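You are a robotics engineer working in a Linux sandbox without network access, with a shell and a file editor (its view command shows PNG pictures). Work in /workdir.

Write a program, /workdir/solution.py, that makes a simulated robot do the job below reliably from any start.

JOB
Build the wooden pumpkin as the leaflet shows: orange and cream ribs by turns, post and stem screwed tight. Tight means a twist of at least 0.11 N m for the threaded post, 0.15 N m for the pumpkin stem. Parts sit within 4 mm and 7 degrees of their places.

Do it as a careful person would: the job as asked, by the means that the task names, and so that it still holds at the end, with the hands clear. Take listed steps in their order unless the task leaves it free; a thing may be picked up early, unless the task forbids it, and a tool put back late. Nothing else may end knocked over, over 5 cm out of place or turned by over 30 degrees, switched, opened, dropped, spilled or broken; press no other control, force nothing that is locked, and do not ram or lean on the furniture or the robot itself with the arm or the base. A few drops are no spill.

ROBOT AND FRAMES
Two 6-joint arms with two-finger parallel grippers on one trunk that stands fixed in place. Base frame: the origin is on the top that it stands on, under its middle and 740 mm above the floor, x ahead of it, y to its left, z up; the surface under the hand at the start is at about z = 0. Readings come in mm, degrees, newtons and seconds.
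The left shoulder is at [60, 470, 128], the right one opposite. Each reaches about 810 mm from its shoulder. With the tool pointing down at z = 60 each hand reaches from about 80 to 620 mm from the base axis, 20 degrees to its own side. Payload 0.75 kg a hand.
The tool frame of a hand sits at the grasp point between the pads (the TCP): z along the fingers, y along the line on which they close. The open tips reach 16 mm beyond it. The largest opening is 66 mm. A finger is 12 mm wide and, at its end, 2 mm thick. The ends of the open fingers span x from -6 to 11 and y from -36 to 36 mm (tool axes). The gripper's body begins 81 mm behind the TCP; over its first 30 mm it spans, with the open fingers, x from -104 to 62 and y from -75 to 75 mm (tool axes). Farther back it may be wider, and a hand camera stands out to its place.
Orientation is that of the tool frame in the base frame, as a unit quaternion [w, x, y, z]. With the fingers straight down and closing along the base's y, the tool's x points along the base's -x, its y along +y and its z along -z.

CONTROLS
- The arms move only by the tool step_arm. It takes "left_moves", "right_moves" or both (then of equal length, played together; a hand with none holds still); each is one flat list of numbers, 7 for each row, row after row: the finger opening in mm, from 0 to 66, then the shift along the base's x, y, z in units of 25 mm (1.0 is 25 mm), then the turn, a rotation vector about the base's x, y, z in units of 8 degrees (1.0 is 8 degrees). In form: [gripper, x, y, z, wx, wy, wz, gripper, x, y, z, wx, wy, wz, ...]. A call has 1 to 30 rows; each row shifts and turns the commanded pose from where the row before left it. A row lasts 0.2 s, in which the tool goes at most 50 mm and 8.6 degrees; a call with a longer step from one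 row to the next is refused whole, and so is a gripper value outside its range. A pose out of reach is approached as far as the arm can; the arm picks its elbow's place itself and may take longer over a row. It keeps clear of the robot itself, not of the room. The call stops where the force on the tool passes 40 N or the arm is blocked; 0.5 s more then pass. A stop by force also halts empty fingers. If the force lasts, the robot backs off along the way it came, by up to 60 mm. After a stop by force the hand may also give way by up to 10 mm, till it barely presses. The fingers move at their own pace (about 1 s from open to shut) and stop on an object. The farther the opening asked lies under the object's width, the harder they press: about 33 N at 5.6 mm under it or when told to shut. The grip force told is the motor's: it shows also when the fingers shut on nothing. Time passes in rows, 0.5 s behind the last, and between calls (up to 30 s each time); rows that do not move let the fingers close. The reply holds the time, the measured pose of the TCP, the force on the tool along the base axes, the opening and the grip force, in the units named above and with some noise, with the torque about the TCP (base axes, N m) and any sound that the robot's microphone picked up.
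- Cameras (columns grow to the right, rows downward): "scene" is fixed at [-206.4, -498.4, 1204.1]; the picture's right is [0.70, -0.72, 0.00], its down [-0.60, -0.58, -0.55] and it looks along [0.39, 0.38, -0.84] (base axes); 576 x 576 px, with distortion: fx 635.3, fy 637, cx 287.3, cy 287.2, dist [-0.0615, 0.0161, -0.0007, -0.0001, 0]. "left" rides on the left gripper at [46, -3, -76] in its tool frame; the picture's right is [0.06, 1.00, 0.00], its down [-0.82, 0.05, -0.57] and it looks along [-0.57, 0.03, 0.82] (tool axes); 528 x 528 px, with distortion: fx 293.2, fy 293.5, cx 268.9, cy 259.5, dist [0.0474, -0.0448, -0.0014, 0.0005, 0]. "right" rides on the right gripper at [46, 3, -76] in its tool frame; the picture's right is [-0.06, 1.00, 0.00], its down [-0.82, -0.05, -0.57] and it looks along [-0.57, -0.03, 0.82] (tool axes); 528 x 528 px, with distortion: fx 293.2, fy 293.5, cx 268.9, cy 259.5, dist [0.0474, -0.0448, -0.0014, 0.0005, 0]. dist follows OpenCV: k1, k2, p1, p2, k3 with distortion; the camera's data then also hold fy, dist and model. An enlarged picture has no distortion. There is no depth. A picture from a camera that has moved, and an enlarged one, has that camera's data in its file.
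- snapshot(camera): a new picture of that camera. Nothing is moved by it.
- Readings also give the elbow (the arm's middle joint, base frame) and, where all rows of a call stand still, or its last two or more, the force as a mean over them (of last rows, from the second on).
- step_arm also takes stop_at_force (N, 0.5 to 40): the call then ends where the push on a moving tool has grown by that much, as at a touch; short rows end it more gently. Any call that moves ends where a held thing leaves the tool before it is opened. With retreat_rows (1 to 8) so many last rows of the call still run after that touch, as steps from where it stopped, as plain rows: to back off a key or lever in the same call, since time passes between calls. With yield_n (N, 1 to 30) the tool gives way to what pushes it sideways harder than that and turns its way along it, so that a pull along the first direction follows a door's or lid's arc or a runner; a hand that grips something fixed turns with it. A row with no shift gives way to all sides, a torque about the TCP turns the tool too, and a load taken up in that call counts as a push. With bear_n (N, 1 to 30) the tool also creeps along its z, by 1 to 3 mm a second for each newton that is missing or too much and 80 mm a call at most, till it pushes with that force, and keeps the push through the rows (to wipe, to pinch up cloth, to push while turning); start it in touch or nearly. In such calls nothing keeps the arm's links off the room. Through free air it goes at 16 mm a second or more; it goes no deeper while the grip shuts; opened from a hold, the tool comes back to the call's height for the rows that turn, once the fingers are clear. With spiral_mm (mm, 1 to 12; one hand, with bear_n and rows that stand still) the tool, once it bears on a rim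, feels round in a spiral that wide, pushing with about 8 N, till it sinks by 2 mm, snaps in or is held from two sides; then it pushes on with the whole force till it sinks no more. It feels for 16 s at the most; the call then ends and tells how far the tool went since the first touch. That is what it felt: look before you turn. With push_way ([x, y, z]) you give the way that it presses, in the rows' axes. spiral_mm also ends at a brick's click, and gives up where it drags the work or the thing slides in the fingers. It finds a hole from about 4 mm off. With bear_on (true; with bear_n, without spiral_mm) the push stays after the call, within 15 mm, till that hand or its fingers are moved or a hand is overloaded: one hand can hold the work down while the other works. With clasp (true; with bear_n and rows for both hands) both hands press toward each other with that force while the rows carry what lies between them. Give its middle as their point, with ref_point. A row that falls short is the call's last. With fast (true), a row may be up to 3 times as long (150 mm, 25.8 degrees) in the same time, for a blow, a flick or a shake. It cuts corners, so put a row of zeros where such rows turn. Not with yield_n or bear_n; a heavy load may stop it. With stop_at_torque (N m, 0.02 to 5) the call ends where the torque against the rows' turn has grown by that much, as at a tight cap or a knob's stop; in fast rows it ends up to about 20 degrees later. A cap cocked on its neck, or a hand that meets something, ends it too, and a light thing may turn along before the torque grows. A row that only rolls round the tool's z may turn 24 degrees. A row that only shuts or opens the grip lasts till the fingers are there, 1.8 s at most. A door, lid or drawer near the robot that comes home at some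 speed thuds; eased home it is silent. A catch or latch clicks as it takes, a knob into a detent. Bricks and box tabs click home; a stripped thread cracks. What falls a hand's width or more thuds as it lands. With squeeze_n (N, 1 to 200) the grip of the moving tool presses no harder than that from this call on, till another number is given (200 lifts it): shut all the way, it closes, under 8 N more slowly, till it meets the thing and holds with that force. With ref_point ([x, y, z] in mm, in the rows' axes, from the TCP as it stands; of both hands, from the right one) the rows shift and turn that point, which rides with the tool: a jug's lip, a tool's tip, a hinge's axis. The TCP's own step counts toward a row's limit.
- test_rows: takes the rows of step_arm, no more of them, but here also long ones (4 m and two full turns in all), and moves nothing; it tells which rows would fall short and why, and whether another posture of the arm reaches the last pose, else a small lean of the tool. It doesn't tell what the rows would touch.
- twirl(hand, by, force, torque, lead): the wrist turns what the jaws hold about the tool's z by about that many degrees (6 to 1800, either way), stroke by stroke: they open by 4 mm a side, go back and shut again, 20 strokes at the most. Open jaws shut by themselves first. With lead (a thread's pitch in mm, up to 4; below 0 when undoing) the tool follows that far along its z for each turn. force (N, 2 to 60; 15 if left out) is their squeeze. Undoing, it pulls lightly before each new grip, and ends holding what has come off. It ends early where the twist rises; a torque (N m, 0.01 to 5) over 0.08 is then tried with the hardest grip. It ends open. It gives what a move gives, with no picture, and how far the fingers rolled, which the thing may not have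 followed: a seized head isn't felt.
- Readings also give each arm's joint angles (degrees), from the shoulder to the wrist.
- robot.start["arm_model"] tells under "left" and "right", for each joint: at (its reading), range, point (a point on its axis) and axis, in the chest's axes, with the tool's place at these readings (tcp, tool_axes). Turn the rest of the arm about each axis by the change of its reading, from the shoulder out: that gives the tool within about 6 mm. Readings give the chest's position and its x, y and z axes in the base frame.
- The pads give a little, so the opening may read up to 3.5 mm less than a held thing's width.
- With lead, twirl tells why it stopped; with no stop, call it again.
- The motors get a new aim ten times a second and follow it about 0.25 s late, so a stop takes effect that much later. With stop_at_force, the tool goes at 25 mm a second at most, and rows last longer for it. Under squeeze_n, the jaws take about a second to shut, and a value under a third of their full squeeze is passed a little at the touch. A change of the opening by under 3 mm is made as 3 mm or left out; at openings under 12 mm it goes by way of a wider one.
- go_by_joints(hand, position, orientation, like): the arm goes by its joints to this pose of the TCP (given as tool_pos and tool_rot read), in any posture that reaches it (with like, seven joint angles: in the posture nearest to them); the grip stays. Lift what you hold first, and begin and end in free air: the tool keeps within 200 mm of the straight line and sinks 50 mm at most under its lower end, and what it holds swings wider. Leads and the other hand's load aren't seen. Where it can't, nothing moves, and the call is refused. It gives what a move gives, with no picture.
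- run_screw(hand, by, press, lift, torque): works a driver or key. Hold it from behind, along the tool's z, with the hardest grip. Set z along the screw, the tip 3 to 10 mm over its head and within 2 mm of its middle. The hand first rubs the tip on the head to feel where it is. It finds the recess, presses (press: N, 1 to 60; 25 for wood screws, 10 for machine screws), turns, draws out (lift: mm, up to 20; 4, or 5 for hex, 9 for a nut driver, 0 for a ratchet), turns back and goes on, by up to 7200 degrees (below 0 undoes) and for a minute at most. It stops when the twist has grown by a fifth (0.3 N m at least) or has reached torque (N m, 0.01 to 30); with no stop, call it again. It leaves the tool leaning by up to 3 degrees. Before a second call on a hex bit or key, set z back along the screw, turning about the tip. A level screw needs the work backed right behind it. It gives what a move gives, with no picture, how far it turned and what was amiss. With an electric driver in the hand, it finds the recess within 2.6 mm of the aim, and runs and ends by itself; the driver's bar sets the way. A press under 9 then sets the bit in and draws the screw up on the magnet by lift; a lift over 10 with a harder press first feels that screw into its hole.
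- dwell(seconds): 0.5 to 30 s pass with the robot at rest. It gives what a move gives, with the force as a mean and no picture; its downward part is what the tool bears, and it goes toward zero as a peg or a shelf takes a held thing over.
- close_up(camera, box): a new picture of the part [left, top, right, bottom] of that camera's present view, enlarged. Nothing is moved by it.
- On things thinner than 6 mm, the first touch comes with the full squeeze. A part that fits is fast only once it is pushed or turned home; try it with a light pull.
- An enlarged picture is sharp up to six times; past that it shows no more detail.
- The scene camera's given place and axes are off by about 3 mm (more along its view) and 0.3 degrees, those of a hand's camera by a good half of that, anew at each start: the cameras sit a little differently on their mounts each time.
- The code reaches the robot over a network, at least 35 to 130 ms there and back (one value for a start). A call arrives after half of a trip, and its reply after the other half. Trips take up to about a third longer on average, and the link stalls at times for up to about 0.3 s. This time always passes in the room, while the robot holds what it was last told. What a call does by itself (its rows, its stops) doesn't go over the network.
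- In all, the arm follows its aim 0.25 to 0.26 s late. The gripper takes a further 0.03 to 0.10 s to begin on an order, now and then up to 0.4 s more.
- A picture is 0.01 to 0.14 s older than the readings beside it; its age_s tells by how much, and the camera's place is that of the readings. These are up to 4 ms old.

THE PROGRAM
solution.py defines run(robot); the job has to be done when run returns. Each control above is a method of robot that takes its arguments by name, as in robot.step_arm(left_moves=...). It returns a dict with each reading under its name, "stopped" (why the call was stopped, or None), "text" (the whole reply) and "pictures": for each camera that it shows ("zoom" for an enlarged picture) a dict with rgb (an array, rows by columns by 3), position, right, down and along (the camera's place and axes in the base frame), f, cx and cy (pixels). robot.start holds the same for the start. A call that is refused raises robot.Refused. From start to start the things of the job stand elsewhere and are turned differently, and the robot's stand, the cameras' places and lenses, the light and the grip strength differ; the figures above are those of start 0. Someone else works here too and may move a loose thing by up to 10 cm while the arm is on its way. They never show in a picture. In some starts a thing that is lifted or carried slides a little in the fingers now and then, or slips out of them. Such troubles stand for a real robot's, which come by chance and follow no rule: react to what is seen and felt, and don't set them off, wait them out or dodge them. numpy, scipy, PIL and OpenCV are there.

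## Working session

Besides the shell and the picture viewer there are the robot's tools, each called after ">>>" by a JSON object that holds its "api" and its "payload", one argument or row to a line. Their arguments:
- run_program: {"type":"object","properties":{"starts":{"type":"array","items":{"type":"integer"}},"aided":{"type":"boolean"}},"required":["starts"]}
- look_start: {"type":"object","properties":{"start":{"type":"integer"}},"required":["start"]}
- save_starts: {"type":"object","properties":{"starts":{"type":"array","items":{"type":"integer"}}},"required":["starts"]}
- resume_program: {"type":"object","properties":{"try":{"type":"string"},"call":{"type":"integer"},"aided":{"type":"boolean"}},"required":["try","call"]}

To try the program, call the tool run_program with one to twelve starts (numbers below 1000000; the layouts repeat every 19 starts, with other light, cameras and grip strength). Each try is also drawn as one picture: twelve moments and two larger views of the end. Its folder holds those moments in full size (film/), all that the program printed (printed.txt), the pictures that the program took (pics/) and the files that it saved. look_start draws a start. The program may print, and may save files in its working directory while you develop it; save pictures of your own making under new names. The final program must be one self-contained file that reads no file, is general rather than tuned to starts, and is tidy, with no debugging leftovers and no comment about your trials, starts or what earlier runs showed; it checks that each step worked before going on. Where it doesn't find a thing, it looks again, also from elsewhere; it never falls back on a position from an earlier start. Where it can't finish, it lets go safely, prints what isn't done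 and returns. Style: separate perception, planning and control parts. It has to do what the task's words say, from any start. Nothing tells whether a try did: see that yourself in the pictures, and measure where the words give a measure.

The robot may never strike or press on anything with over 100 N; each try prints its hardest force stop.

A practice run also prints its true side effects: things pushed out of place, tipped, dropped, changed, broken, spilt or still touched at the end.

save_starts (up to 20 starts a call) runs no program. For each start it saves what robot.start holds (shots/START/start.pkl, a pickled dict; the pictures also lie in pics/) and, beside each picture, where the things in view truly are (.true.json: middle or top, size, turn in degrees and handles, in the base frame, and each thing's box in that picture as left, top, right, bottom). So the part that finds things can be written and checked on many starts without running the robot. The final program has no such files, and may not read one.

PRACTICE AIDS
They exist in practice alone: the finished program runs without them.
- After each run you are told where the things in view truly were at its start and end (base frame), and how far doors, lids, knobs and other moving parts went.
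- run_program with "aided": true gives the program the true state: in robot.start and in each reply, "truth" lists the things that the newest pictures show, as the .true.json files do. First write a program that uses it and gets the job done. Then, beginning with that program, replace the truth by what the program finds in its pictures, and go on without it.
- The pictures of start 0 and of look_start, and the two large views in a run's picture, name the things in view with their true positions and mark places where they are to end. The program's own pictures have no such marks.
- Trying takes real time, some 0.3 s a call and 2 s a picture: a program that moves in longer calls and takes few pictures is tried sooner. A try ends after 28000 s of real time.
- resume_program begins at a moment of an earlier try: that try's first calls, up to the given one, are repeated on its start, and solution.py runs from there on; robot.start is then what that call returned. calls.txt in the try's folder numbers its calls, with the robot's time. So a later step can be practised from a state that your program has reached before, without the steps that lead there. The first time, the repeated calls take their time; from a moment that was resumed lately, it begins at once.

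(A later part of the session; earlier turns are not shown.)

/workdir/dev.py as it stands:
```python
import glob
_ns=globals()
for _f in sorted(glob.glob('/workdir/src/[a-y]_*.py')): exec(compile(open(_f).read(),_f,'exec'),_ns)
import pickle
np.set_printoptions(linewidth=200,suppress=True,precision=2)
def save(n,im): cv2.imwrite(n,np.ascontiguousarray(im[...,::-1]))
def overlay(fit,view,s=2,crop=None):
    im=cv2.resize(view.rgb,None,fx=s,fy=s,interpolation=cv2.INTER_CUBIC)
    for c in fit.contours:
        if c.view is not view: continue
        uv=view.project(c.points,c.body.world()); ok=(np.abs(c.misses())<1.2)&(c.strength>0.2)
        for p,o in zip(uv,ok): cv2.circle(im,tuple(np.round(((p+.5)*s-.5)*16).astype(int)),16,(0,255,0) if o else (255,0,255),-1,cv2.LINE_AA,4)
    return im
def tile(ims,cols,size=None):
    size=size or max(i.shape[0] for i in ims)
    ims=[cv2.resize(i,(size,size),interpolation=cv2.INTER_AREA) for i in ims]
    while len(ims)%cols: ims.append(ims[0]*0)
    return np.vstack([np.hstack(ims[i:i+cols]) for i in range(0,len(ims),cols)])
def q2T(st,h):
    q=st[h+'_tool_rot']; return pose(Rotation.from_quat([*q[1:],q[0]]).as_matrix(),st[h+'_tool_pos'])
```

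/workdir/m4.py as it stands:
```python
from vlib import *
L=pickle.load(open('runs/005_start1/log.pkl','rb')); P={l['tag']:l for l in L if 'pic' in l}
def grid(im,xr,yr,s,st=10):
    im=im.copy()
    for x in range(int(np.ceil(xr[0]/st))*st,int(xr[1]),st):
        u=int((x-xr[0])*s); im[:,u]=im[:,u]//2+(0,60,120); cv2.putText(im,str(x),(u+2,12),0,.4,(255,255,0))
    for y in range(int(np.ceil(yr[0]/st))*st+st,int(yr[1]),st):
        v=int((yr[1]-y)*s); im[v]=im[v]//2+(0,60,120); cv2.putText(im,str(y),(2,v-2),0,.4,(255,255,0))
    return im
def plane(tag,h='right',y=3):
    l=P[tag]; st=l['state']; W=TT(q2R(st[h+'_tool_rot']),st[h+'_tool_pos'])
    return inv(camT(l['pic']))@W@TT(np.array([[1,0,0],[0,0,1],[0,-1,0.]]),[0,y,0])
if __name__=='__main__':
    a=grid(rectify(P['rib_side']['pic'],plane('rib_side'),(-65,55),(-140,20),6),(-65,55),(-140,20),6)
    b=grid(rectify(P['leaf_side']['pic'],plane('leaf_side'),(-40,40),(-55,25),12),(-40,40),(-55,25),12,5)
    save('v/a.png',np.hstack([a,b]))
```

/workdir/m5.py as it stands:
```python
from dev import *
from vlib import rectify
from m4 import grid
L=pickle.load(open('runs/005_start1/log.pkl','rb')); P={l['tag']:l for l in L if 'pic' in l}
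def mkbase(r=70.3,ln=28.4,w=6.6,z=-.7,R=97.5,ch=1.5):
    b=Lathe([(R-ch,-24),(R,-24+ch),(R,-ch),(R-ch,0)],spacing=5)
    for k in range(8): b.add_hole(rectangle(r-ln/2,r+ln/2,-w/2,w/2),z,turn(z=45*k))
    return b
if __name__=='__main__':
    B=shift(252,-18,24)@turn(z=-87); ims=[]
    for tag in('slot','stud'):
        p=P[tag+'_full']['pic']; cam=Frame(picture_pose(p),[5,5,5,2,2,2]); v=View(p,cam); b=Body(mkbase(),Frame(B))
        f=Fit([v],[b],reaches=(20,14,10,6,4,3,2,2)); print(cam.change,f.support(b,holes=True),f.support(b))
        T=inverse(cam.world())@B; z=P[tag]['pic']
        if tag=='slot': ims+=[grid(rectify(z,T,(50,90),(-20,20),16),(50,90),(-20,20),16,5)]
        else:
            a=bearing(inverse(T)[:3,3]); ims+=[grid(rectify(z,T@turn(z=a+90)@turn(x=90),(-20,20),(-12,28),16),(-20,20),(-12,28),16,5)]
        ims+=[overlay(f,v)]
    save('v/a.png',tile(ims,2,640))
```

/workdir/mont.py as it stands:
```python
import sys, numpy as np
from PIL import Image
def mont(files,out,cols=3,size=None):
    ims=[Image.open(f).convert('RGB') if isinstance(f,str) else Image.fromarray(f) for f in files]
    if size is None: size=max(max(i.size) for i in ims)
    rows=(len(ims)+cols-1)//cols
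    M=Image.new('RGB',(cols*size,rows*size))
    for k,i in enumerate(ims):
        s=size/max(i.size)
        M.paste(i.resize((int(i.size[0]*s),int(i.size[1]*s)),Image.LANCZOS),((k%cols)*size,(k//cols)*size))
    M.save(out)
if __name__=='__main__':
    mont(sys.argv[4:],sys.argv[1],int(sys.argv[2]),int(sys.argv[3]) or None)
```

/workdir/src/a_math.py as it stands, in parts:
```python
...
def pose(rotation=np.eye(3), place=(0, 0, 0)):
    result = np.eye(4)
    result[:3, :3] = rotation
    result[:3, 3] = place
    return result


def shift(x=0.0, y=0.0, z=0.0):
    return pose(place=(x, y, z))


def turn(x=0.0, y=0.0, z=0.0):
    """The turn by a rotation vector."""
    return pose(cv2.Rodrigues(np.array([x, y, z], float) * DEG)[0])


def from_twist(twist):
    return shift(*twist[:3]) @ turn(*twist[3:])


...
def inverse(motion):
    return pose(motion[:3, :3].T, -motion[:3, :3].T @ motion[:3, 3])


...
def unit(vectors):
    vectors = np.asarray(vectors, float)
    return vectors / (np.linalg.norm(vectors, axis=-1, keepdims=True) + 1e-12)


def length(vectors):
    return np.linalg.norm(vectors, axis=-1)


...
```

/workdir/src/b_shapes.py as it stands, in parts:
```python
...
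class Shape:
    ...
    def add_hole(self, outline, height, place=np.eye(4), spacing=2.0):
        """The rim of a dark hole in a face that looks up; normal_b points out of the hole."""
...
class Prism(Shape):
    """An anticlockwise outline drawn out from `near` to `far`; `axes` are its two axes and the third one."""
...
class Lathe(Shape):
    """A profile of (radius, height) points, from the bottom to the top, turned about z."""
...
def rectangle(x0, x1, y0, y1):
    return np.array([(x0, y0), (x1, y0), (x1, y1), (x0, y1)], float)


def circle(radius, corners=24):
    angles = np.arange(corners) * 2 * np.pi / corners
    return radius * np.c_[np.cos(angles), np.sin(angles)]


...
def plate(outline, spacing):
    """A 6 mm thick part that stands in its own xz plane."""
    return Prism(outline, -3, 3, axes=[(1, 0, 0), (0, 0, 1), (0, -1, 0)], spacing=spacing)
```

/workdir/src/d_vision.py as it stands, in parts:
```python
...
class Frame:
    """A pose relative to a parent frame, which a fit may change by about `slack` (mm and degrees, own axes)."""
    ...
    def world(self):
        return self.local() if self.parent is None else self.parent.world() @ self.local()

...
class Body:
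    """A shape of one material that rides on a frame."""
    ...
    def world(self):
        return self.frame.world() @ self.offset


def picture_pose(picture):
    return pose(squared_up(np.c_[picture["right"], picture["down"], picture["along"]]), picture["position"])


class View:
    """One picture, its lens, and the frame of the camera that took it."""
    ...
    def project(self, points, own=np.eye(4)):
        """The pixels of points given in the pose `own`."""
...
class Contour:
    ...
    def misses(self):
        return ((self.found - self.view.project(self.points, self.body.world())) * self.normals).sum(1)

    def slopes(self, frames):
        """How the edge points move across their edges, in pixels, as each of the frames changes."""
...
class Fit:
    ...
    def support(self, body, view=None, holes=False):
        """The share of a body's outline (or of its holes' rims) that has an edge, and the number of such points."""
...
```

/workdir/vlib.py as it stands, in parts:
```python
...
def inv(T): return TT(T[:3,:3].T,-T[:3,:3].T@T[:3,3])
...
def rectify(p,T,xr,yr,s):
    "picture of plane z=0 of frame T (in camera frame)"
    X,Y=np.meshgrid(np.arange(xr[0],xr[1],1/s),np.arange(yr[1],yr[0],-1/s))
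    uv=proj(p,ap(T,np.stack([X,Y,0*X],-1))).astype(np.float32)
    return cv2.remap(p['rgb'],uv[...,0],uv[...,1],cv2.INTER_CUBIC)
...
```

View /workdir/start0/pics/000_scene.png

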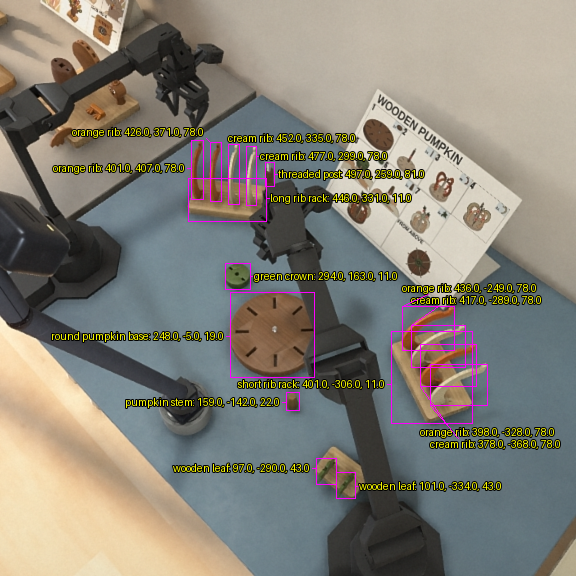

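```bash
cd /workdir; cat > m6.py <<'EOF'
from dev import *
from vlib import rectify
from m4 import grid
from m5 import mkbase
L=pickle.load(open('runs/006_start1/log.pkl','rb')); P={l['tag']:l for l in L if 'pic' in l}
RIB=np.array([(12.6,-16),(13.6,-15),(13.6,0),(25,9.5),(33.5,22),(39,38),(41,55),(39.5,73),(34.5,89),(26,103),(15,114),(2,122.5),(-9,126.5),(-20,127.8),(-28,127),(-33.5,124.5),(-39.5,115.8),(-50,115.8),(-50,123),(-52.5,125.5),(-59.5,125.5),(-59.5,99.5),(-45,101),(-33,102.5),(-22,102.7),(-12,100.5),(-4,96),(3,89),(9,79),(12.8,67),(14,55),(13,42),(9.5,30),(3,18.5),(-5,8.5),(-13.6,1),(-13.6,-15),(-12.6,-16)])
B=shift(252,-18,24)@turn(z=-87)
base=Body(mkbase(70,28.6,7.0,-.6),Frame(B))
views=[]
for k in range(6):
    p=P[f'rib{k}']['pic']; cam=Frame(picture_pose(p),[8,8,8,3,3,3]); v=View(p,cam); 
    v0=View(P[f'rib{k}_full']['pic'],cam)
    f=Fit([v0],[base],reaches=(16,14,10,6,4,3)); f=Fit([v],[base]); print(k,cam.change,f.support(base,holes=True),f.support(base))
    views+=[v,View(P[f'ribz{k}']['pic'],cam)]
rib=Body(plate(RIB,2.),Frame(shift(246,-27,109)@turn(z=-149)@shift(9.25,0,-56),[5,5,5,4,4,4]))
f=Fit(views,[base,rib],reaches=(14,10,8,6,4,3,2,2)); print(rib.frame.change,f.support(rib))
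save('v/a.png',tile([overlay(f,v) for v in views[:12:2]],3,520))
ims=[]
for v,k in zip(views[1::2],range(6)):
    T=inverse(v.frame.world())@rib.world(); s=np.sign(inverse(T)[1,3]); print(k,inverse(T)[:3,3])
    ims.append(rectify(P[f'ribz{k}']['pic'],T@pose(np.array([[1,0,0],[0,0,-1],[0,1,0.]]),[0,3*s,0]),(-65,47),(-22,134),7))
im=np.median(ims,0).astype(np.uint8); im=grid(im,(-65,47),(-22,134),7)
for x,z in RIB: cv2.circle(im,(int((x+65)*7),int((134-z)*7)),2,(0,255,0),-1)
save('v/b.png',im)
pickle.dump(ims,open('v/ribims.pkl','wb'))
EOF
python m6.py
```

```text
0 [-5.19  2.69 -1.81 -1.01 -0.5   0.6 ] (np.float64(0.83399209486166), 211) (np.float64(0.9186046511627907), 79)
1 [-2.89  0.09 -1.66  0.27 -0.04  1.48] (np.float64(0.8513011152416357), 229) (np.float64(0.9213483146067416), 82)
2 [-4.95  2.69 -1.16 -1.04 -0.56  0.85] (np.float64(0.7544642857142857), 169) (np.float64(0.926829268292683), 76)
3 [-2.75  3.19 -1.57 -0.98 -0.08  0.88] (np.float64(0.8448979591836735), 207) (np.float64(0.9021739130434783), 83)
4 [-2.3   1.09 -1.66  0.11  0.35  1.39] (np.float64(0.9015151515151515), 238) (np.float64(0.956989247311828), 89)
5 [-5.09  1.56 -0.91 -1.05 -0.36  0.87] (np.float64(0.7136752136752137), 167) (np.float64(0.9390243902439024), 77)
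[-1.82  3.06  0.11  1.65  3.81  2.32] (np.float64(0.6998368678629691), 2145)
0 [ -62.84 -282.79  173.43]
1 [-168.28 -237.41  151.15]
2 [ -47.18 -248.96  186.71]
3 [ -59.79 -226.36  266.04]
4 [-189.3  -168.94  218.41]
5 [ -77.44 -290.51  142.01]
```

View /workdir/v/a.png

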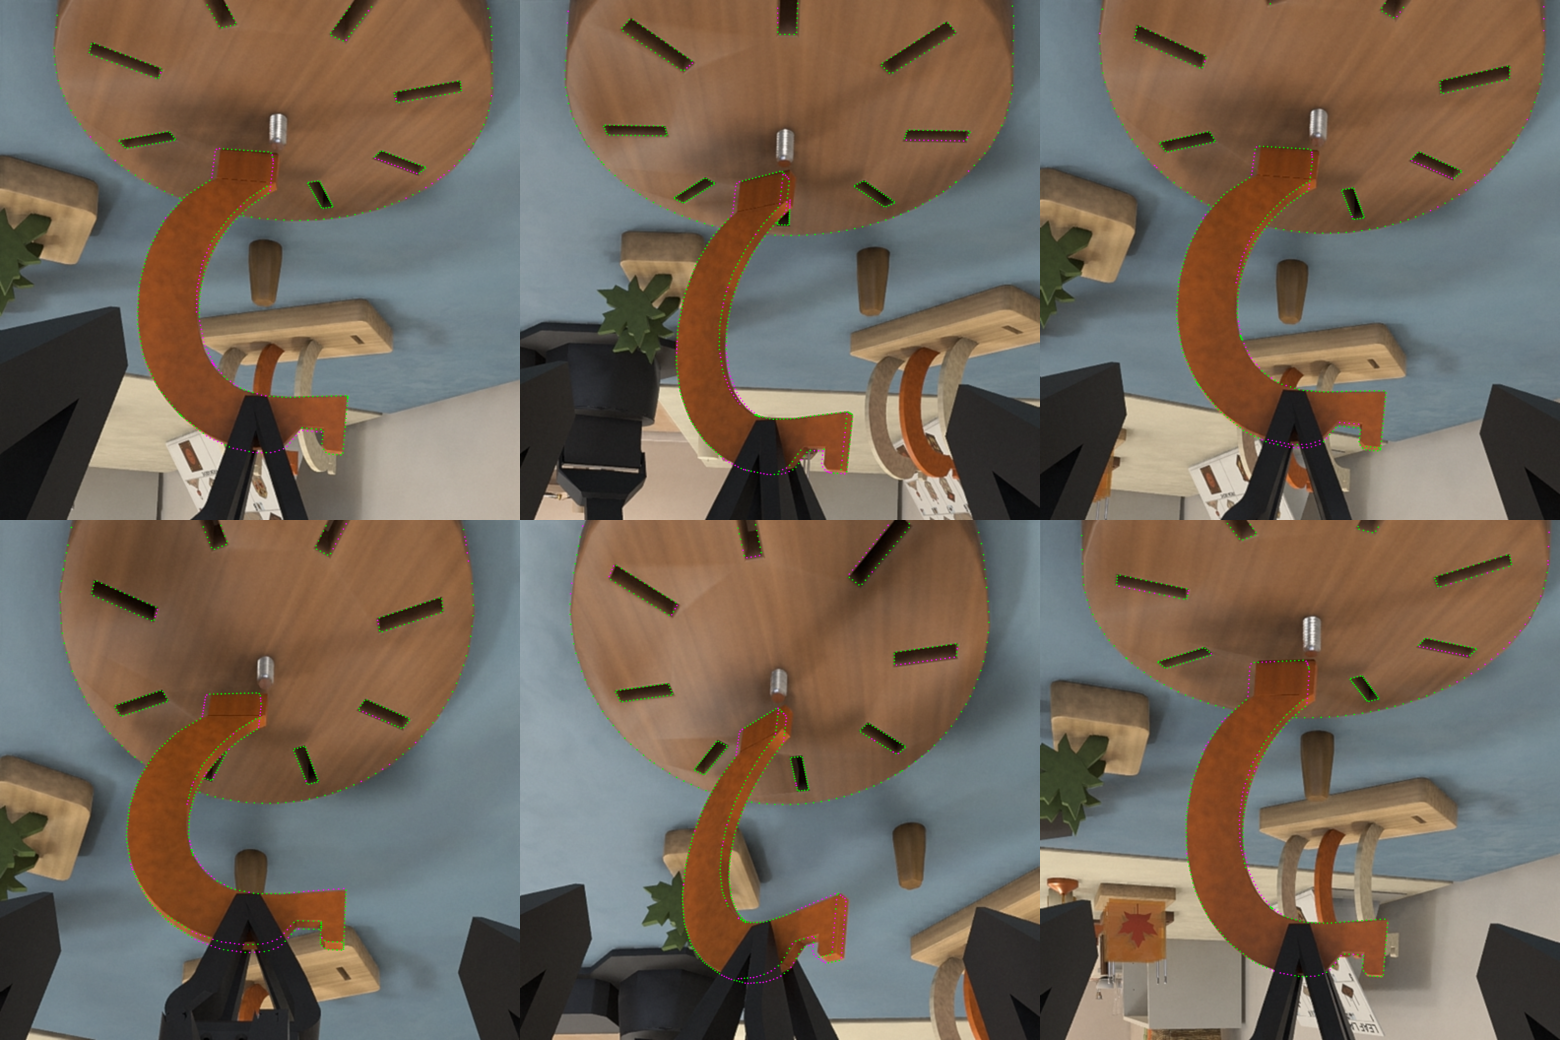

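View /workdir/v/b.png

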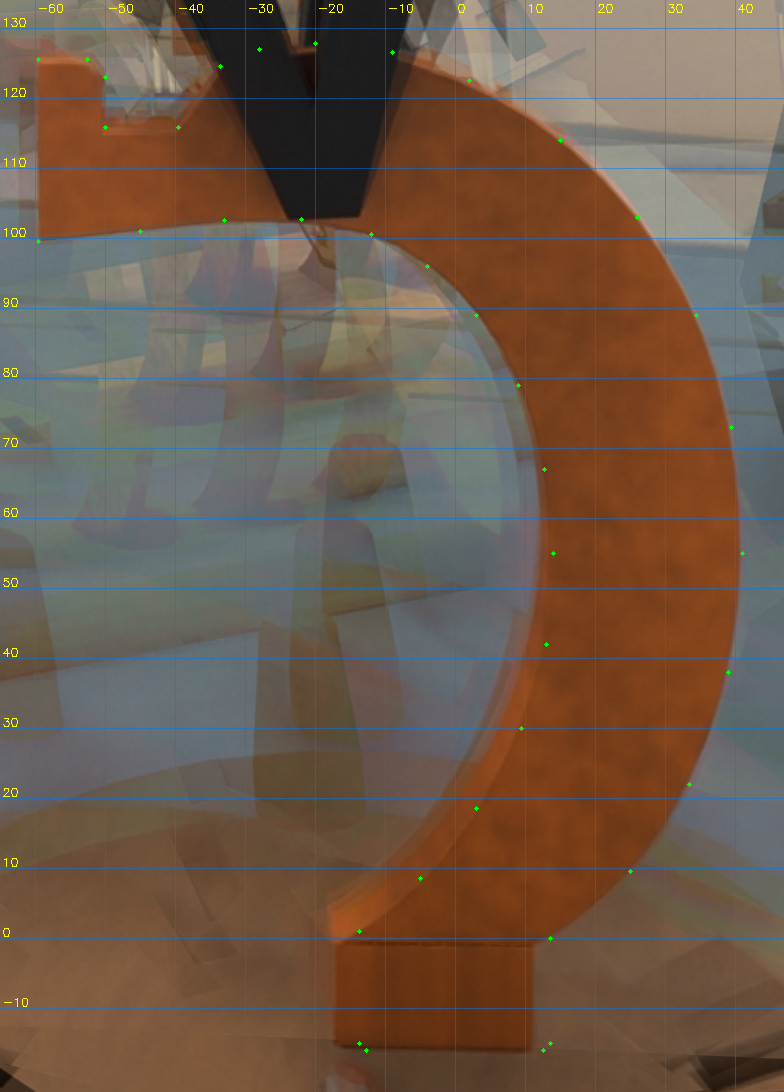

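```bash
cd /workdir; cat > ba.py <<'EOF'
from dev import *
def refine(outline,body,fit,smooth,spacing=1.5):
    "move outline vertices to the matched edges"
    N=len(outline); A=[];b=[]
    seg=np.roll(outline,-1,0)-outline; nrm=unit(np.c_[seg[:,1],-seg[:,0]])
    for c in fit.contours:
        if c.body is not body: continue
        own=body.world(); m=c.misses(); uv=c.view.project(c.points,own)
        for i in np.flatnonzero((c.strength>0.2)&(np.abs(c.directions[:,1])<.5)):
            p=c.points[i][[0,2]]; t=np.clip(((p-outline)*seg).sum(1)/(seg**2).sum(1),0,1); k=np.argmin(length(outline+t[:,None]*seg-p))
            n3=np.array([nrm[k,0],0,nrm[k,1]]); g=((c.view.project(c.points[i]+.1*n3,own)-uv[i])*c.normals[i]).sum()/.1
            w=np.sqrt(c.strength[i]*(1 if c.outer[i] else .3)/(1+(m[i]/.7)**2))
            r=np.zeros((N,2)); r[k]=(1-t[k])*nrm[k]*g; r[(k+1)%N]=t[k]*nrm[k]*g
            A.append(w*r.ravel()); b.append(w*m[i])
    A=np.array(A); b=np.array(b); D=np.kron(np.eye(N)-np.roll(np.eye(N),1,1),np.eye(2))
    return outline+np.linalg.solve(A.T@A+.3*np.eye(2*N)+smooth*D.T@D,A.T@b).reshape(N,2)
EOF
cat > m7.py <<'EOF'
exec(open('m6.py').read().split("f=Fit(views")[0])
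from ba import refine
from scipy.interpolate import CubicSpline
def dense(pts,n):
    pts=np.array(pts); s=np.r_[0,np.cumsum(length(np.diff(pts,axis=0)))]; return CubicSpline(s,pts)(np.linspace(0,s[-1],n))
out=dense([(11,-.6),(25,9.5),(33.5,22),(39,38),(40.6,55),(39.2,73),(34.5,89),(26,103),(15,114),(2,122.5),(-9,126.5),(-20,127.8),(-28,127),(-33.5,124.5)],19)
inn=dense([(-59.5,99.7),(-45,101),(-33,102.3),(-22,102.5),(-12,100.5),(-4,96.5),(3,89),(9,79),(12,67),(12.8,55),(12,42),(8.5,30),(2.5,18.5),(-6,8),(-17,-.4)],17)
O=np.r_[[(10,-16),(11,-15)],out,[(-39.5,115.5),(-50,115.5),(-50,123),(-52.5,125.5),(-59.5,125.5)],inn,[(-17,-15),(-16,-16)]]
finger=Body(Prism([(-25,101.5),(-12,101.5),(-2,135),(-42,135)],-10,10,axes=[(1, 0, 0), (0, 0, 1), (0, -1, 0)]),rib.frame)
for it in range(7):
    rib.shape=plate(O,1.5)
    f=Fit(views,[base,rib],[finger],reaches=(14,10,8,6,4,3,2,2) if it==0 else (3,3,2)); print(rib.frame.change,f.support(rib))
    O=refine(O,rib,f,3)
print(O.round(2).tolist())
pickle.dump(O,open('v/ribO.pkl','wb'))
ims=[]
for k in (0,2,5):
    v=views[2*k+1]; T=inverse(v.frame.world())@rib.world(); s=np.sign(inverse(T)[1,3])
    im=rectify(P[f'ribz{k}']['pic'],T@pose(np.array([[1,0,0],[0,0,-1],[0,1,0.]]),[0,3*s,0]),(-65,47),(-22,134),6)
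    im=np.clip(im*1.5,0,255).astype(np.uint8)
    for x,z in O: cv2.circle(im,(int((x+65)*6),int((134-z)*6)),1,(0,255,0),-1)
    ims.append(im)
save('v/b.png',np.hstack(ims))
EOF
python m7.py
```

```text
0 [-5.19  2.69 -1.81 -1.01 -0.5   0.6 ] (np.float64(0.83399209486166), 211) (np.float64(0.9186046511627907), 79)
1 [-2.89  0.09 -1.66  0.27 -0.04  1.48] (np.float64(0.8513011152416357), 229) (np.float64(0.9213483146067416), 82)
2 [-4.95  2.69 -1.16 -1.04 -0.56  0.85] (np.float64(0.7544642857142857), 169) (np.float64(0.926829268292683), 76)
3 [-2.75  3.19 -1.57 -0.98 -0.08  0.88] (np.float64(0.8448979591836735), 207) (np.float64(0.9021739130434783), 83)
4 [-2.3   1.09 -1.66  0.11  0.35  1.39] (np.float64(0.9015151515151515), 238) (np.float64(0.956989247311828), 89)
5 [-5.09  1.56 -0.91 -1.05 -0.36  0.87] (np.float64(0.7136752136752137), 167) (np.float64(0.9390243902439024), 77)
[-1.27  3.55 -0.3   1.4   3.63  2.05] (np.float64(0.7080834047415024), 2479)
[-1.42  3.32 -0.13  1.49  3.6   1.82] (np.float64(0.8668003437410484), 3026)
[-1.51  3.3  -0.15  1.59  3.63  1.59] (np.float64(0.9155900086132644), 3189)
[-1.57  3.3  -0.18  1.68  3.67  1.43] (np.float64(0.951506456241033), 3316)
[-1.63  3.28 -0.21  1.74  3.7   1.31] (np.float64(0.9617925883366849), 3348)
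[-1.68  3.26 -0.24  1.79  3.72  1.23] (np.float64(0.9609756097560975), 3349)
[-1.72  3.25 -0.26  1.82  3.73  1.16] (np.float64(0.9632711621233859), 3357)
[[9.88, -15.88], [10.89, -14.95], [10.94, -0.69], [19.26, 5.03], [26.36, 12.42], [31.86, 21.02], [36.0, 30.44], [38.69, 40.15], [40.06, 50.34], [40.26, 60.46], [39.31, 70.82], [37.08, 80.78], [33.53, 90.38], [28.78, 99.21], [22.54, 107.22], [15.17, 114.25], [6.6, 119.95], [-2.88, 124.44], [-13.0, 126.89], [-23.42, 127.18], [-33.16, 123.87], [-39.81, 115.14], [-50.17, 115.37], [-50.18, 122.78], [-52.14, 125.3], [-59.32, 125.31], [-59.31, 99.82], [-48.79, 100.98], [-38.26, 102.22], [-28.42, 102.84], [-17.71, 102.11], [-7.54, 99.29], [0.74, 93.14], [7.25, 84.21], [11.52, 74.25], [13.54, 63.86], [13.72, 53.04], [12.4, 42.4], [9.49, 31.89], [5.0, 21.91], [-0.88, 12.76], [-8.11, 5.09], [-17.01, -1.01], [-16.78, -15.23], [-16.06, -15.69]]
```

```bash
cd /workdir; cat > ba.py <<'EOF'
from dev import *
def refine(outline,body,fit,smooth):
    "move outline vertices and frames to the matched edges"
    N=len(outline); A=[];b=[]; F=6*len(fit.frames)
    seg=np.roll(outline,-1,0)-outline; nrm=unit(np.c_[seg[:,1],-seg[:,0]])
    for c in fit.contours:
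        own=c.body.world(); m=c.misses(); uv=c.view.project(c.points,own); S=c.slopes(fit.frames)
        for i in np.flatnonzero(c.strength>0.2):
            r=np.zeros((N,2))
            if c.body is body:
                if abs(c.directions[i,1])>.5: continue
                p=c.points[i][[0,2]]; t=np.clip(((p-outline)*seg).sum(1)/(seg**2).sum(1),0,1); k=np.argmin(length(outline+t[:,None]*seg-p))
                n3=np.array([nrm[k,0],0,nrm[k,1]]); g=((c.view.project(c.points[i]+.1*n3,own)-uv[i])*c.normals[i]).sum()/.1
                r[k]=(1-t[k])*nrm[k]*g; r[(k+1)%N]=t[k]*nrm[k]*g
            w=np.sqrt(c.strength[i]*(1 if c.outer[i] or c.hole[i] else .3)/(1+(m[i]/.7)**2))
            A.append(w*np.r_[r.ravel(),S[i]]); b.append(w*m[i])
    A=np.array(A); b=np.array(b); D=np.kron(np.eye(N)-np.roll(np.eye(N),1,1),np.eye(2))
    H=A.T@A; H[:2*N,:2*N]+=.3*np.eye(2*N)+smooth*D.T@D; H[2*N:,2*N:]+=np.diag(fit.prior)
    x=np.linalg.solve(H,A.T@b)
    for fr,s in zip(fit.frames,x[2*N:].reshape(-1,6)): fr.change=fr.change+s
    return outline+x[:2*N].reshape(N,2)
EOF
python m7.py | tail -8
```

```text
[-1.27  3.55 -0.3   1.4   3.63  2.05] (np.float64(0.7080834047415024), 2479)
[-1.51  3.18 -0.05  1.8   3.55  1.24] (np.float64(0.9022577879394112), 3157)
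[-1.57  3.1  -0.06  1.97  3.58  0.88] (np.float64(0.9412102093490106), 3282)
[-1.59  3.06 -0.08  2.02  3.6   0.75] (np.float64(0.9744766274734729), 3398)
[-1.62  3.03 -0.1   2.02  3.62  0.69] (np.float64(0.9724849527085124), 3393)
[-1.64  3.02 -0.12  2.01  3.63  0.67] (np.float64(0.9733600687482097), 3398)
[-1.66  3.02 -0.14  2.    3.64  0.65] (np.float64(0.9712395743457003), 3377)
[[9.76, -15.83], [10.74, -14.85], [10.8, -0.62], [19.09, 5.17], [26.13, 12.59], [31.6, 21.25], [35.72, 30.72], [38.37, 40.43], [39.73, 50.68], [39.92, 60.91], [38.94, 71.25], [36.66, 81.19], [33.1, 90.7], [28.27, 99.58], [21.96, 107.49], [14.94, 114.18], [6.47, 119.78], [-2.96, 124.2], [-13.0, 126.65], [-23.32, 126.91], [-32.97, 123.55], [-39.59, 114.79], [-49.87, 115.07], [-49.88, 122.33], [-51.96, 124.96], [-58.94, 124.93], [-58.99, 99.55], [-48.49, 100.72], [-37.97, 101.97], [-28.15, 102.61], [-17.49, 102.11], [-7.5, 99.15], [0.77, 92.96], [7.12, 84.24], [11.33, 74.33], [13.36, 64.0], [13.57, 53.21], [12.26, 42.56], [9.38, 31.99], [4.93, 21.98], [-0.93, 12.79], [-8.13, 5.05], [-16.98, -1.14], [-16.66, -15.41], [-16.08, -15.85]]
```

View /workdir/v/b.png

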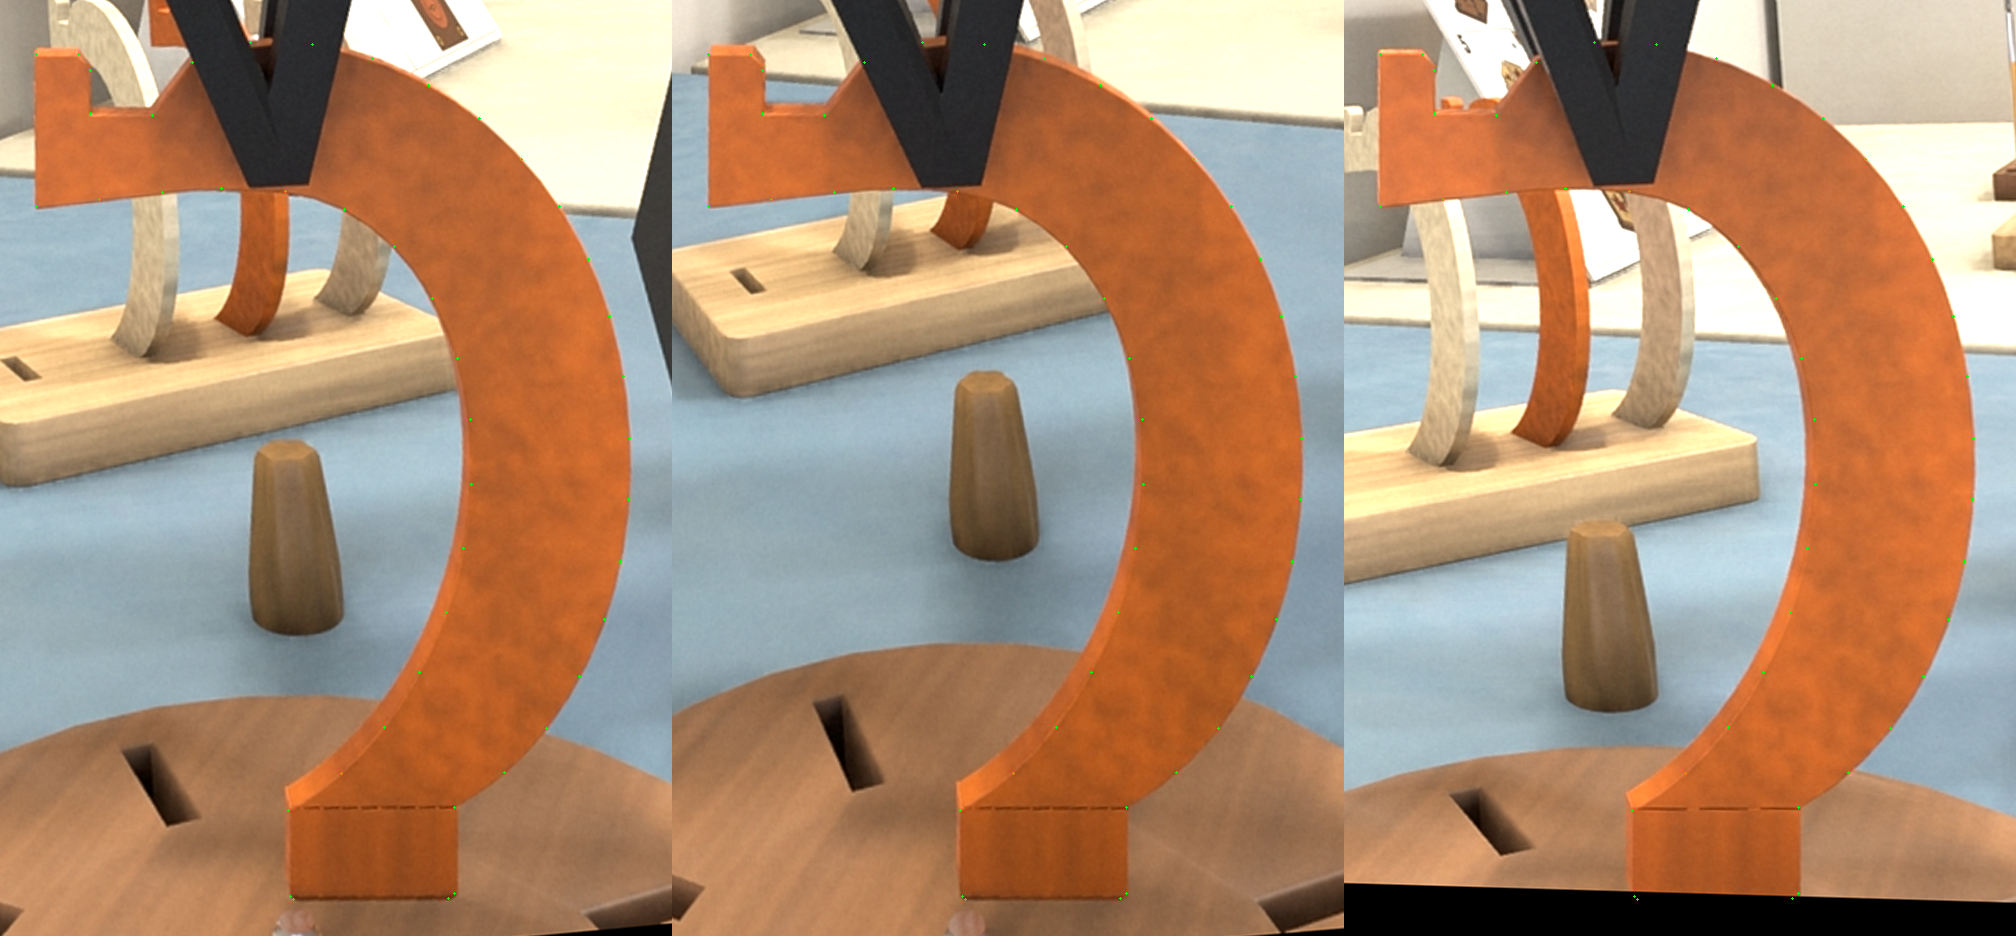

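```bash
cd /workdir; cat >> ba.py <<'EOF'
def param_ba(fit,body,fn,th,sig):
    "one GN step on the shape's parameters and the frames"
    th=np.array(th,float); base=fn(*th); D=[]
    for j in range(len(th)):
        for e in (.01,-.01):
            t=th.copy(); t[j]+=e; s=fn(*t)
            if len(s.points)==len(base.points): break
        D.append((s.points-base.points)/e)
    A=[];b=[]
    for c in fit.contours:
        own=c.body.world(); m=c.misses(); uv=c.view.project(c.points,own); S=c.slopes(fit.frames); G=np.zeros((len(m),len(th)))
        if c.body is body:
            for j in range(len(th)): G[:,j]=((c.view.project(c.points+.05*D[j][c.index],own)-uv)*c.normals).sum(1)/.05
        w=np.sqrt(c.strength*(c.strength>.2)/(1+(m/.7)**2)); A.append(w[:,None]*np.c_[G,S]); b.append(w*m)
    A=np.concatenate(A); b=np.concatenate(b); H=A.T@A+np.diag(np.r_[1/np.array(sig,float)**2,fit.prior])
    x=np.linalg.solve(H,A.T@b)
    for fr,s in zip(fit.frames,x[len(th):].reshape(-1,6)): fr.change=fr.change+s
    return th+x[:len(th)],np.sqrt(np.diag(np.linalg.inv(H))[:len(th)]),np.sqrt((b**2).mean())
EOF
cat > m8.py <<'EOF'
exec(open('m6.py').read().split("rib=Body")[0])
from ba import *
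def fn(r,ln,w,z,ch,cz,H,sr,sh):
    R=97.5; b=Lathe([(R-ch,-H),(R,-H+cz),(R,-cz),(R-ch,0)],spacing=5)
    for k in range(8): b.add_hole(rectangle(r-ln/2,r+ln/2,-w/2,w/2),z,turn(z=45*k))
    return b
vs=views[::2]
for k in range(6): vs.append(View(P[f'rib{k}_full']['pic'],views[2*k].frame))
th=[70,28.6,7,-.6,1.5,1.5,24,4,14]
rib=Body(plate(pickle.load(open('v/ribO.pkl','rb')),2.),Frame(shift(246,-27,109)@turn(z=-149)@shift(9.25,0,-56)@from_twist([-1.66,3.02,-0.14,2,3.64,0.65])))
for it in range(6):
    base.shape=fn(*th); f=Fit(vs,[base],[rib],reaches=(3,2)); th,s,rms=param_ba(f,base,fn,th,[1]*9); print(th,s,rms)
from vlib import rectify
v=vs[3]; T=inverse(v.frame.world())@B
L5=pickle.load(open('runs/005_start1/log.pkl','rb'))
save('v/a.png',np.hstack([overlay(f,vs[3],3)[:1000],cv2.resize(vs[3].rgb,None,fx=3,fy=3,interpolation=cv2.INTER_CUBIC)[:1000,:700]]))
EOF
python m8.py | tail -6
```

```text
[69.89 28.52  6.74 -0.37  0.94  0.91 22.93  4.   14.  ] [0.05 0.08 0.04 0.22 0.31 0.25 0.59 1.   1.  ] 0.3102243783262452
[69.85 28.5   6.63 -0.19  0.61  0.6  22.22  4.   14.  ] [0.05 0.08 0.04 0.22 0.32 0.25 0.58 1.   1.  ] 0.27868393379109974
[69.84 28.5   6.59 -0.07  0.41  0.43 21.76  4.   14.  ] [0.05 0.08 0.04 0.22 0.3  0.24 0.58 1.   1.  ] 0.27053518889332523
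[69.83 28.5   6.58  0.01  0.27  0.34 21.46  4.   14.  ] [0.05 0.08 0.04 0.21 0.28 0.24 0.57 1.   1.  ] 0.2677682165729221
[69.83 28.5   6.57  0.09  0.16  0.31 21.26  4.   14.  ] [0.06 0.08 0.04 0.18 0.22 0.22 0.55 1.   1.  ] 0.26680416070284557
[69.82 28.48  6.57  0.1   0.12  0.44 21.23  4.   14.  ] [0.06 0.08 0.04 0.07 0.07 0.23 0.45 1.   1.  ] 0.2716654212401193
```

View /workdir/v/a.png

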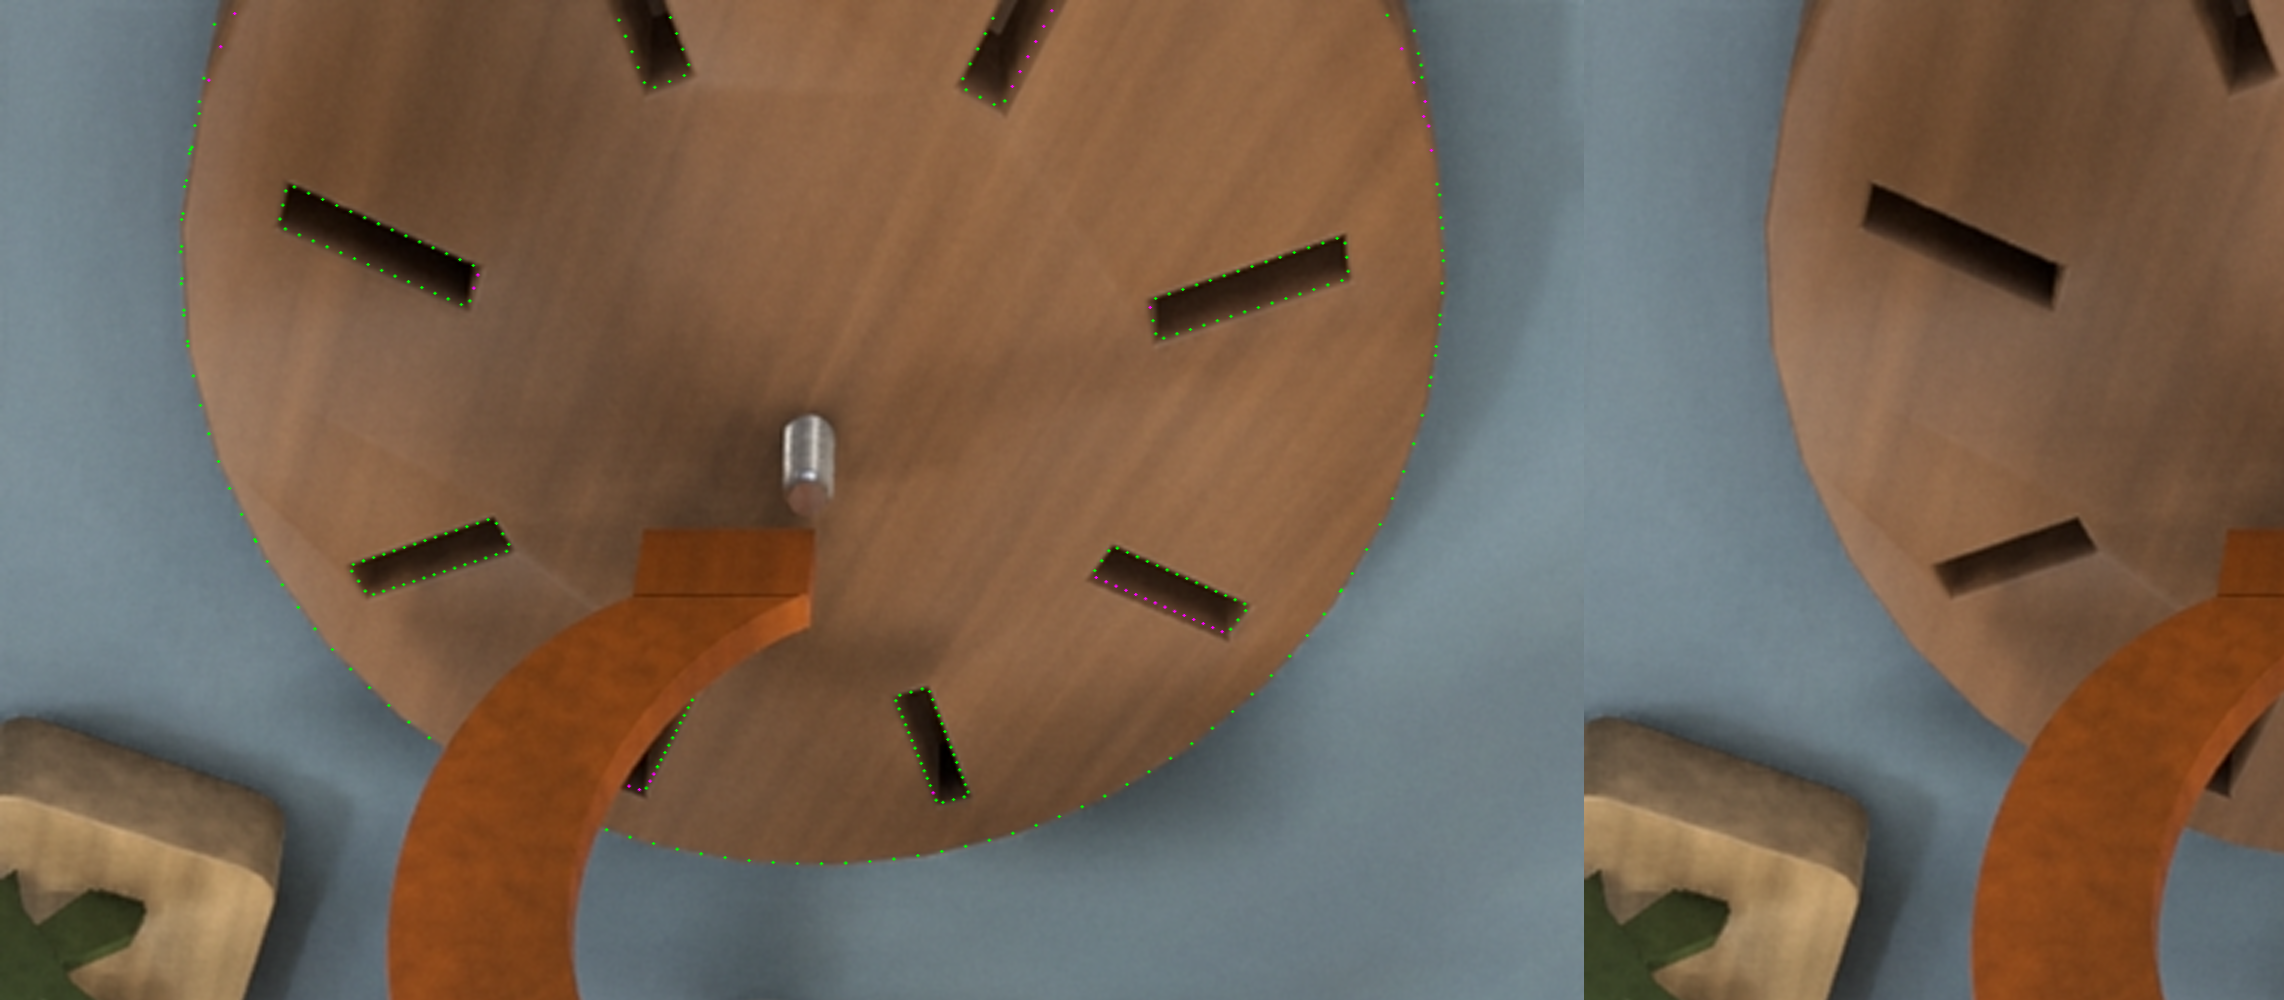

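```bash
cd /workdir; python mont.py v/a.png 3 520 runs/006_start1/leaf0.png runs/006_start1/leaf1.png runs/006_start1/leaf2.png runs/005_start1/leaf_side.png runs/005_start1/leaf2.png runs/005_start1/leaf_own.png; python - <<'EOF'
import pickle
for r in ('005','006'):
    L=pickle.load(open(f'/workdir/runs/{r}_start1/log.pkl','rb'))
    for l in L:
        if l.get('tag','').startswith('leaf') and 'full' not in l['tag']:
            print(r,l['tag'],l['pic']['position'],[ (t['centre'],t['yaw'],t['tilt']) for t in l['reply'].get('truth',[]) if 'leaf' in t['name']])
EOF
```

```text
005 leaf_side [193.8 200.2 231.7] [([301.0, -81.0, 209.0], -159.0, 4), ([151.0, -237.0, 43.0], -177.0, 3), ([172.0, -213.0, 11.0], -87.0, 0)]
005 leaf_own [255.2 -92.4 298.7] [([301.0, -81.0, 209.0], -159.0, 4), ([151.0, -237.0, 43.0], -177.0, 3), ([172.0, -213.0, 11.0], -87.0, 0)]
005 leaf_scene [ -74.4 -567.3  863.3] [([301.0, -81.0, 209.0], -159.0, 4), ([151.0, -237.0, 43.0], -177.0, 3), ([172.0, -213.0, 11.0], -87.0, 0)]
005 leaf2 [193.7 200.3 231.2] [([302.0, -80.0, 210.0], -114.0, 3), ([151.0, -237.0, 43.0], -177.0, 3), ([172.0, -213.0, 11.0], -87.0, 0)]
006 leaf0 [156.5 176.1 213.9] [([149.0, -188.0, 43.0], -178.0, 3), ([151.0, -232.0, 43.0], -178.0, 3), ([173.0, -210.0, 11.0], -88.0, 0)]
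006 leaf1 [112.4 186.1 171.4] [([149.0, -188.0, 43.0], -178.0, 3), ([151.0, -232.0, 43.0], -178.0, 3), ([173.0, -210.0, 11.0], -88.0, 0)]
006 leaf2 [195.1 115.6 298.7] [([149.0, -188.0, 43.0], -178.0, 3), ([151.0, -232.0, 43.0], -178.0, 3), ([173.0, -210.0, 11.0], -88.0, 0)]
```

View /workdir/v/a.png

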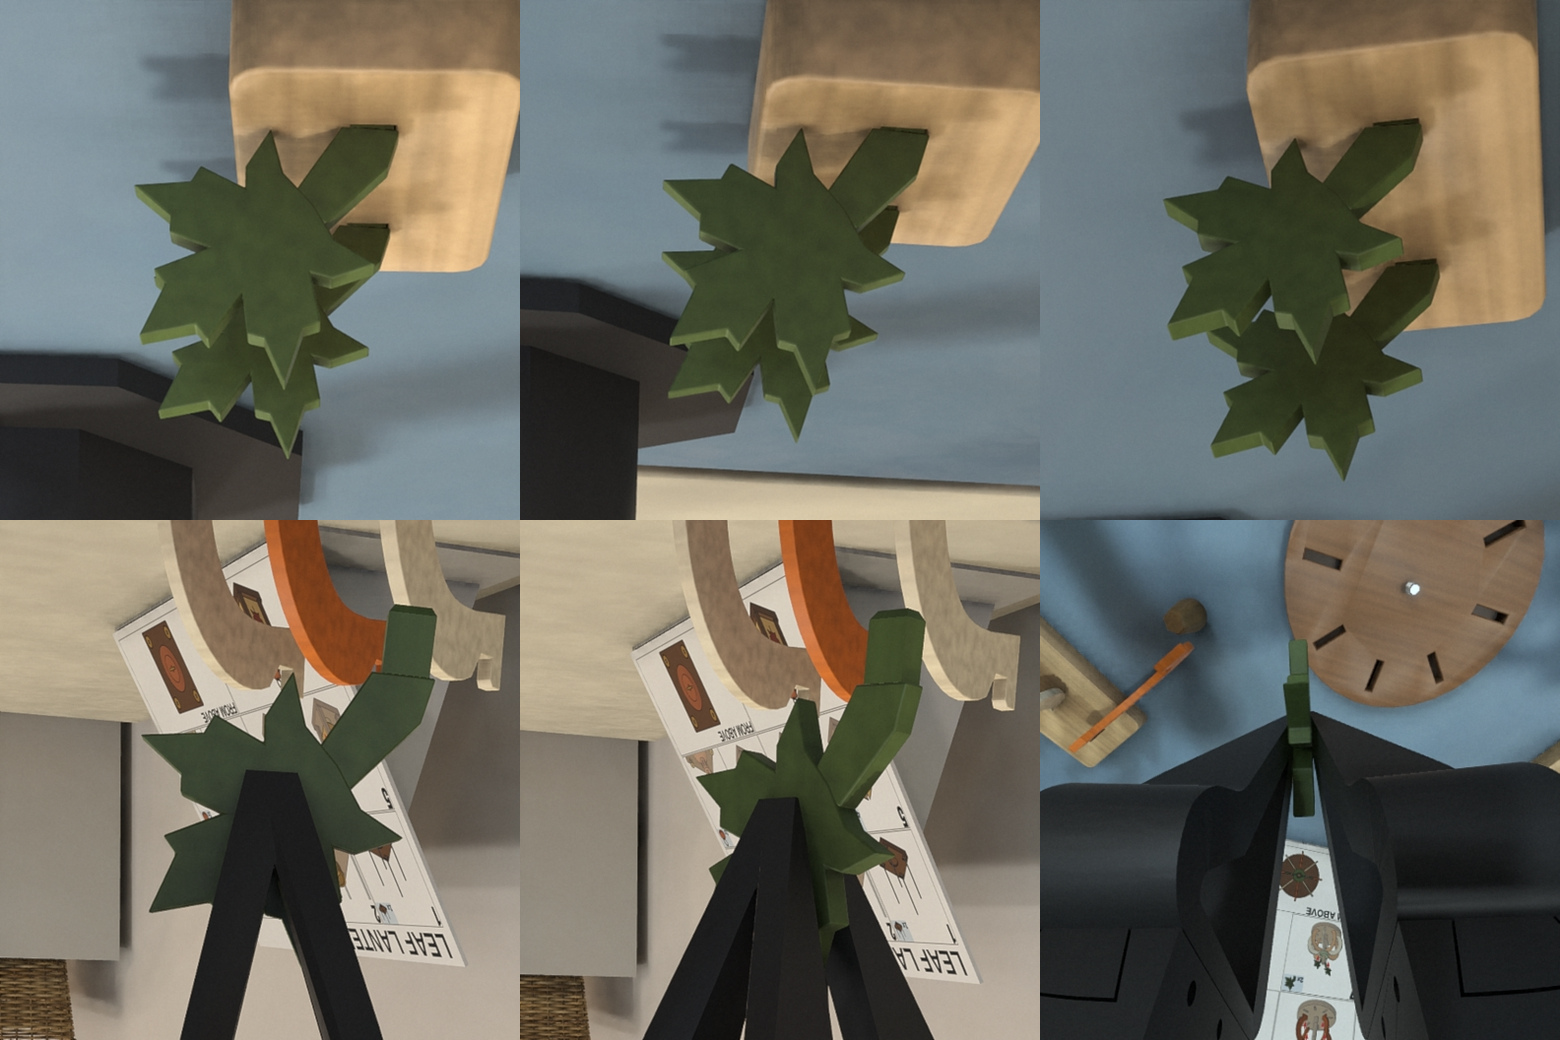

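```bash
cd /workdir; cat > m9.py <<'EOF'
from dev import *
from vlib import rectify
from m4 import grid
P6={l['tag']:l for l in pickle.load(open('runs/006_start1/log.pkl','rb')) if 'pic' in l}
P5={l['tag']:l for l in pickle.load(open('runs/005_start1/log.pkl','rb')) if 'pic' in l}
FACE=lambda s: pose(np.array([[1,0,0],[0,0,-1],[0,1,0.]]),[0,3*s,0])
if __name__=='__main__':
  ims=[]
  for p,W in((P6['leaf1']['pic'],shift(149,-188,43)@turn(z=-178)@turn(y=3)),(P5['leaf_side']['pic'],shift(301,-81,209)@turn(z=-159)@turn(y=3))):
    T=inverse(picture_pose(p))@W; s=np.sign(inverse(T)[1,3])
    im=rectify(p,T@FACE(s),(-45,45),(-45,45),10); ims.append(grid(np.clip(im*1.6,0,255).astype(np.uint8),(-45,45),(-45,45),10,5))
  save('v/a.png',np.hstack(ims))
EOF
python m9.py
```

```text
(no output)
```

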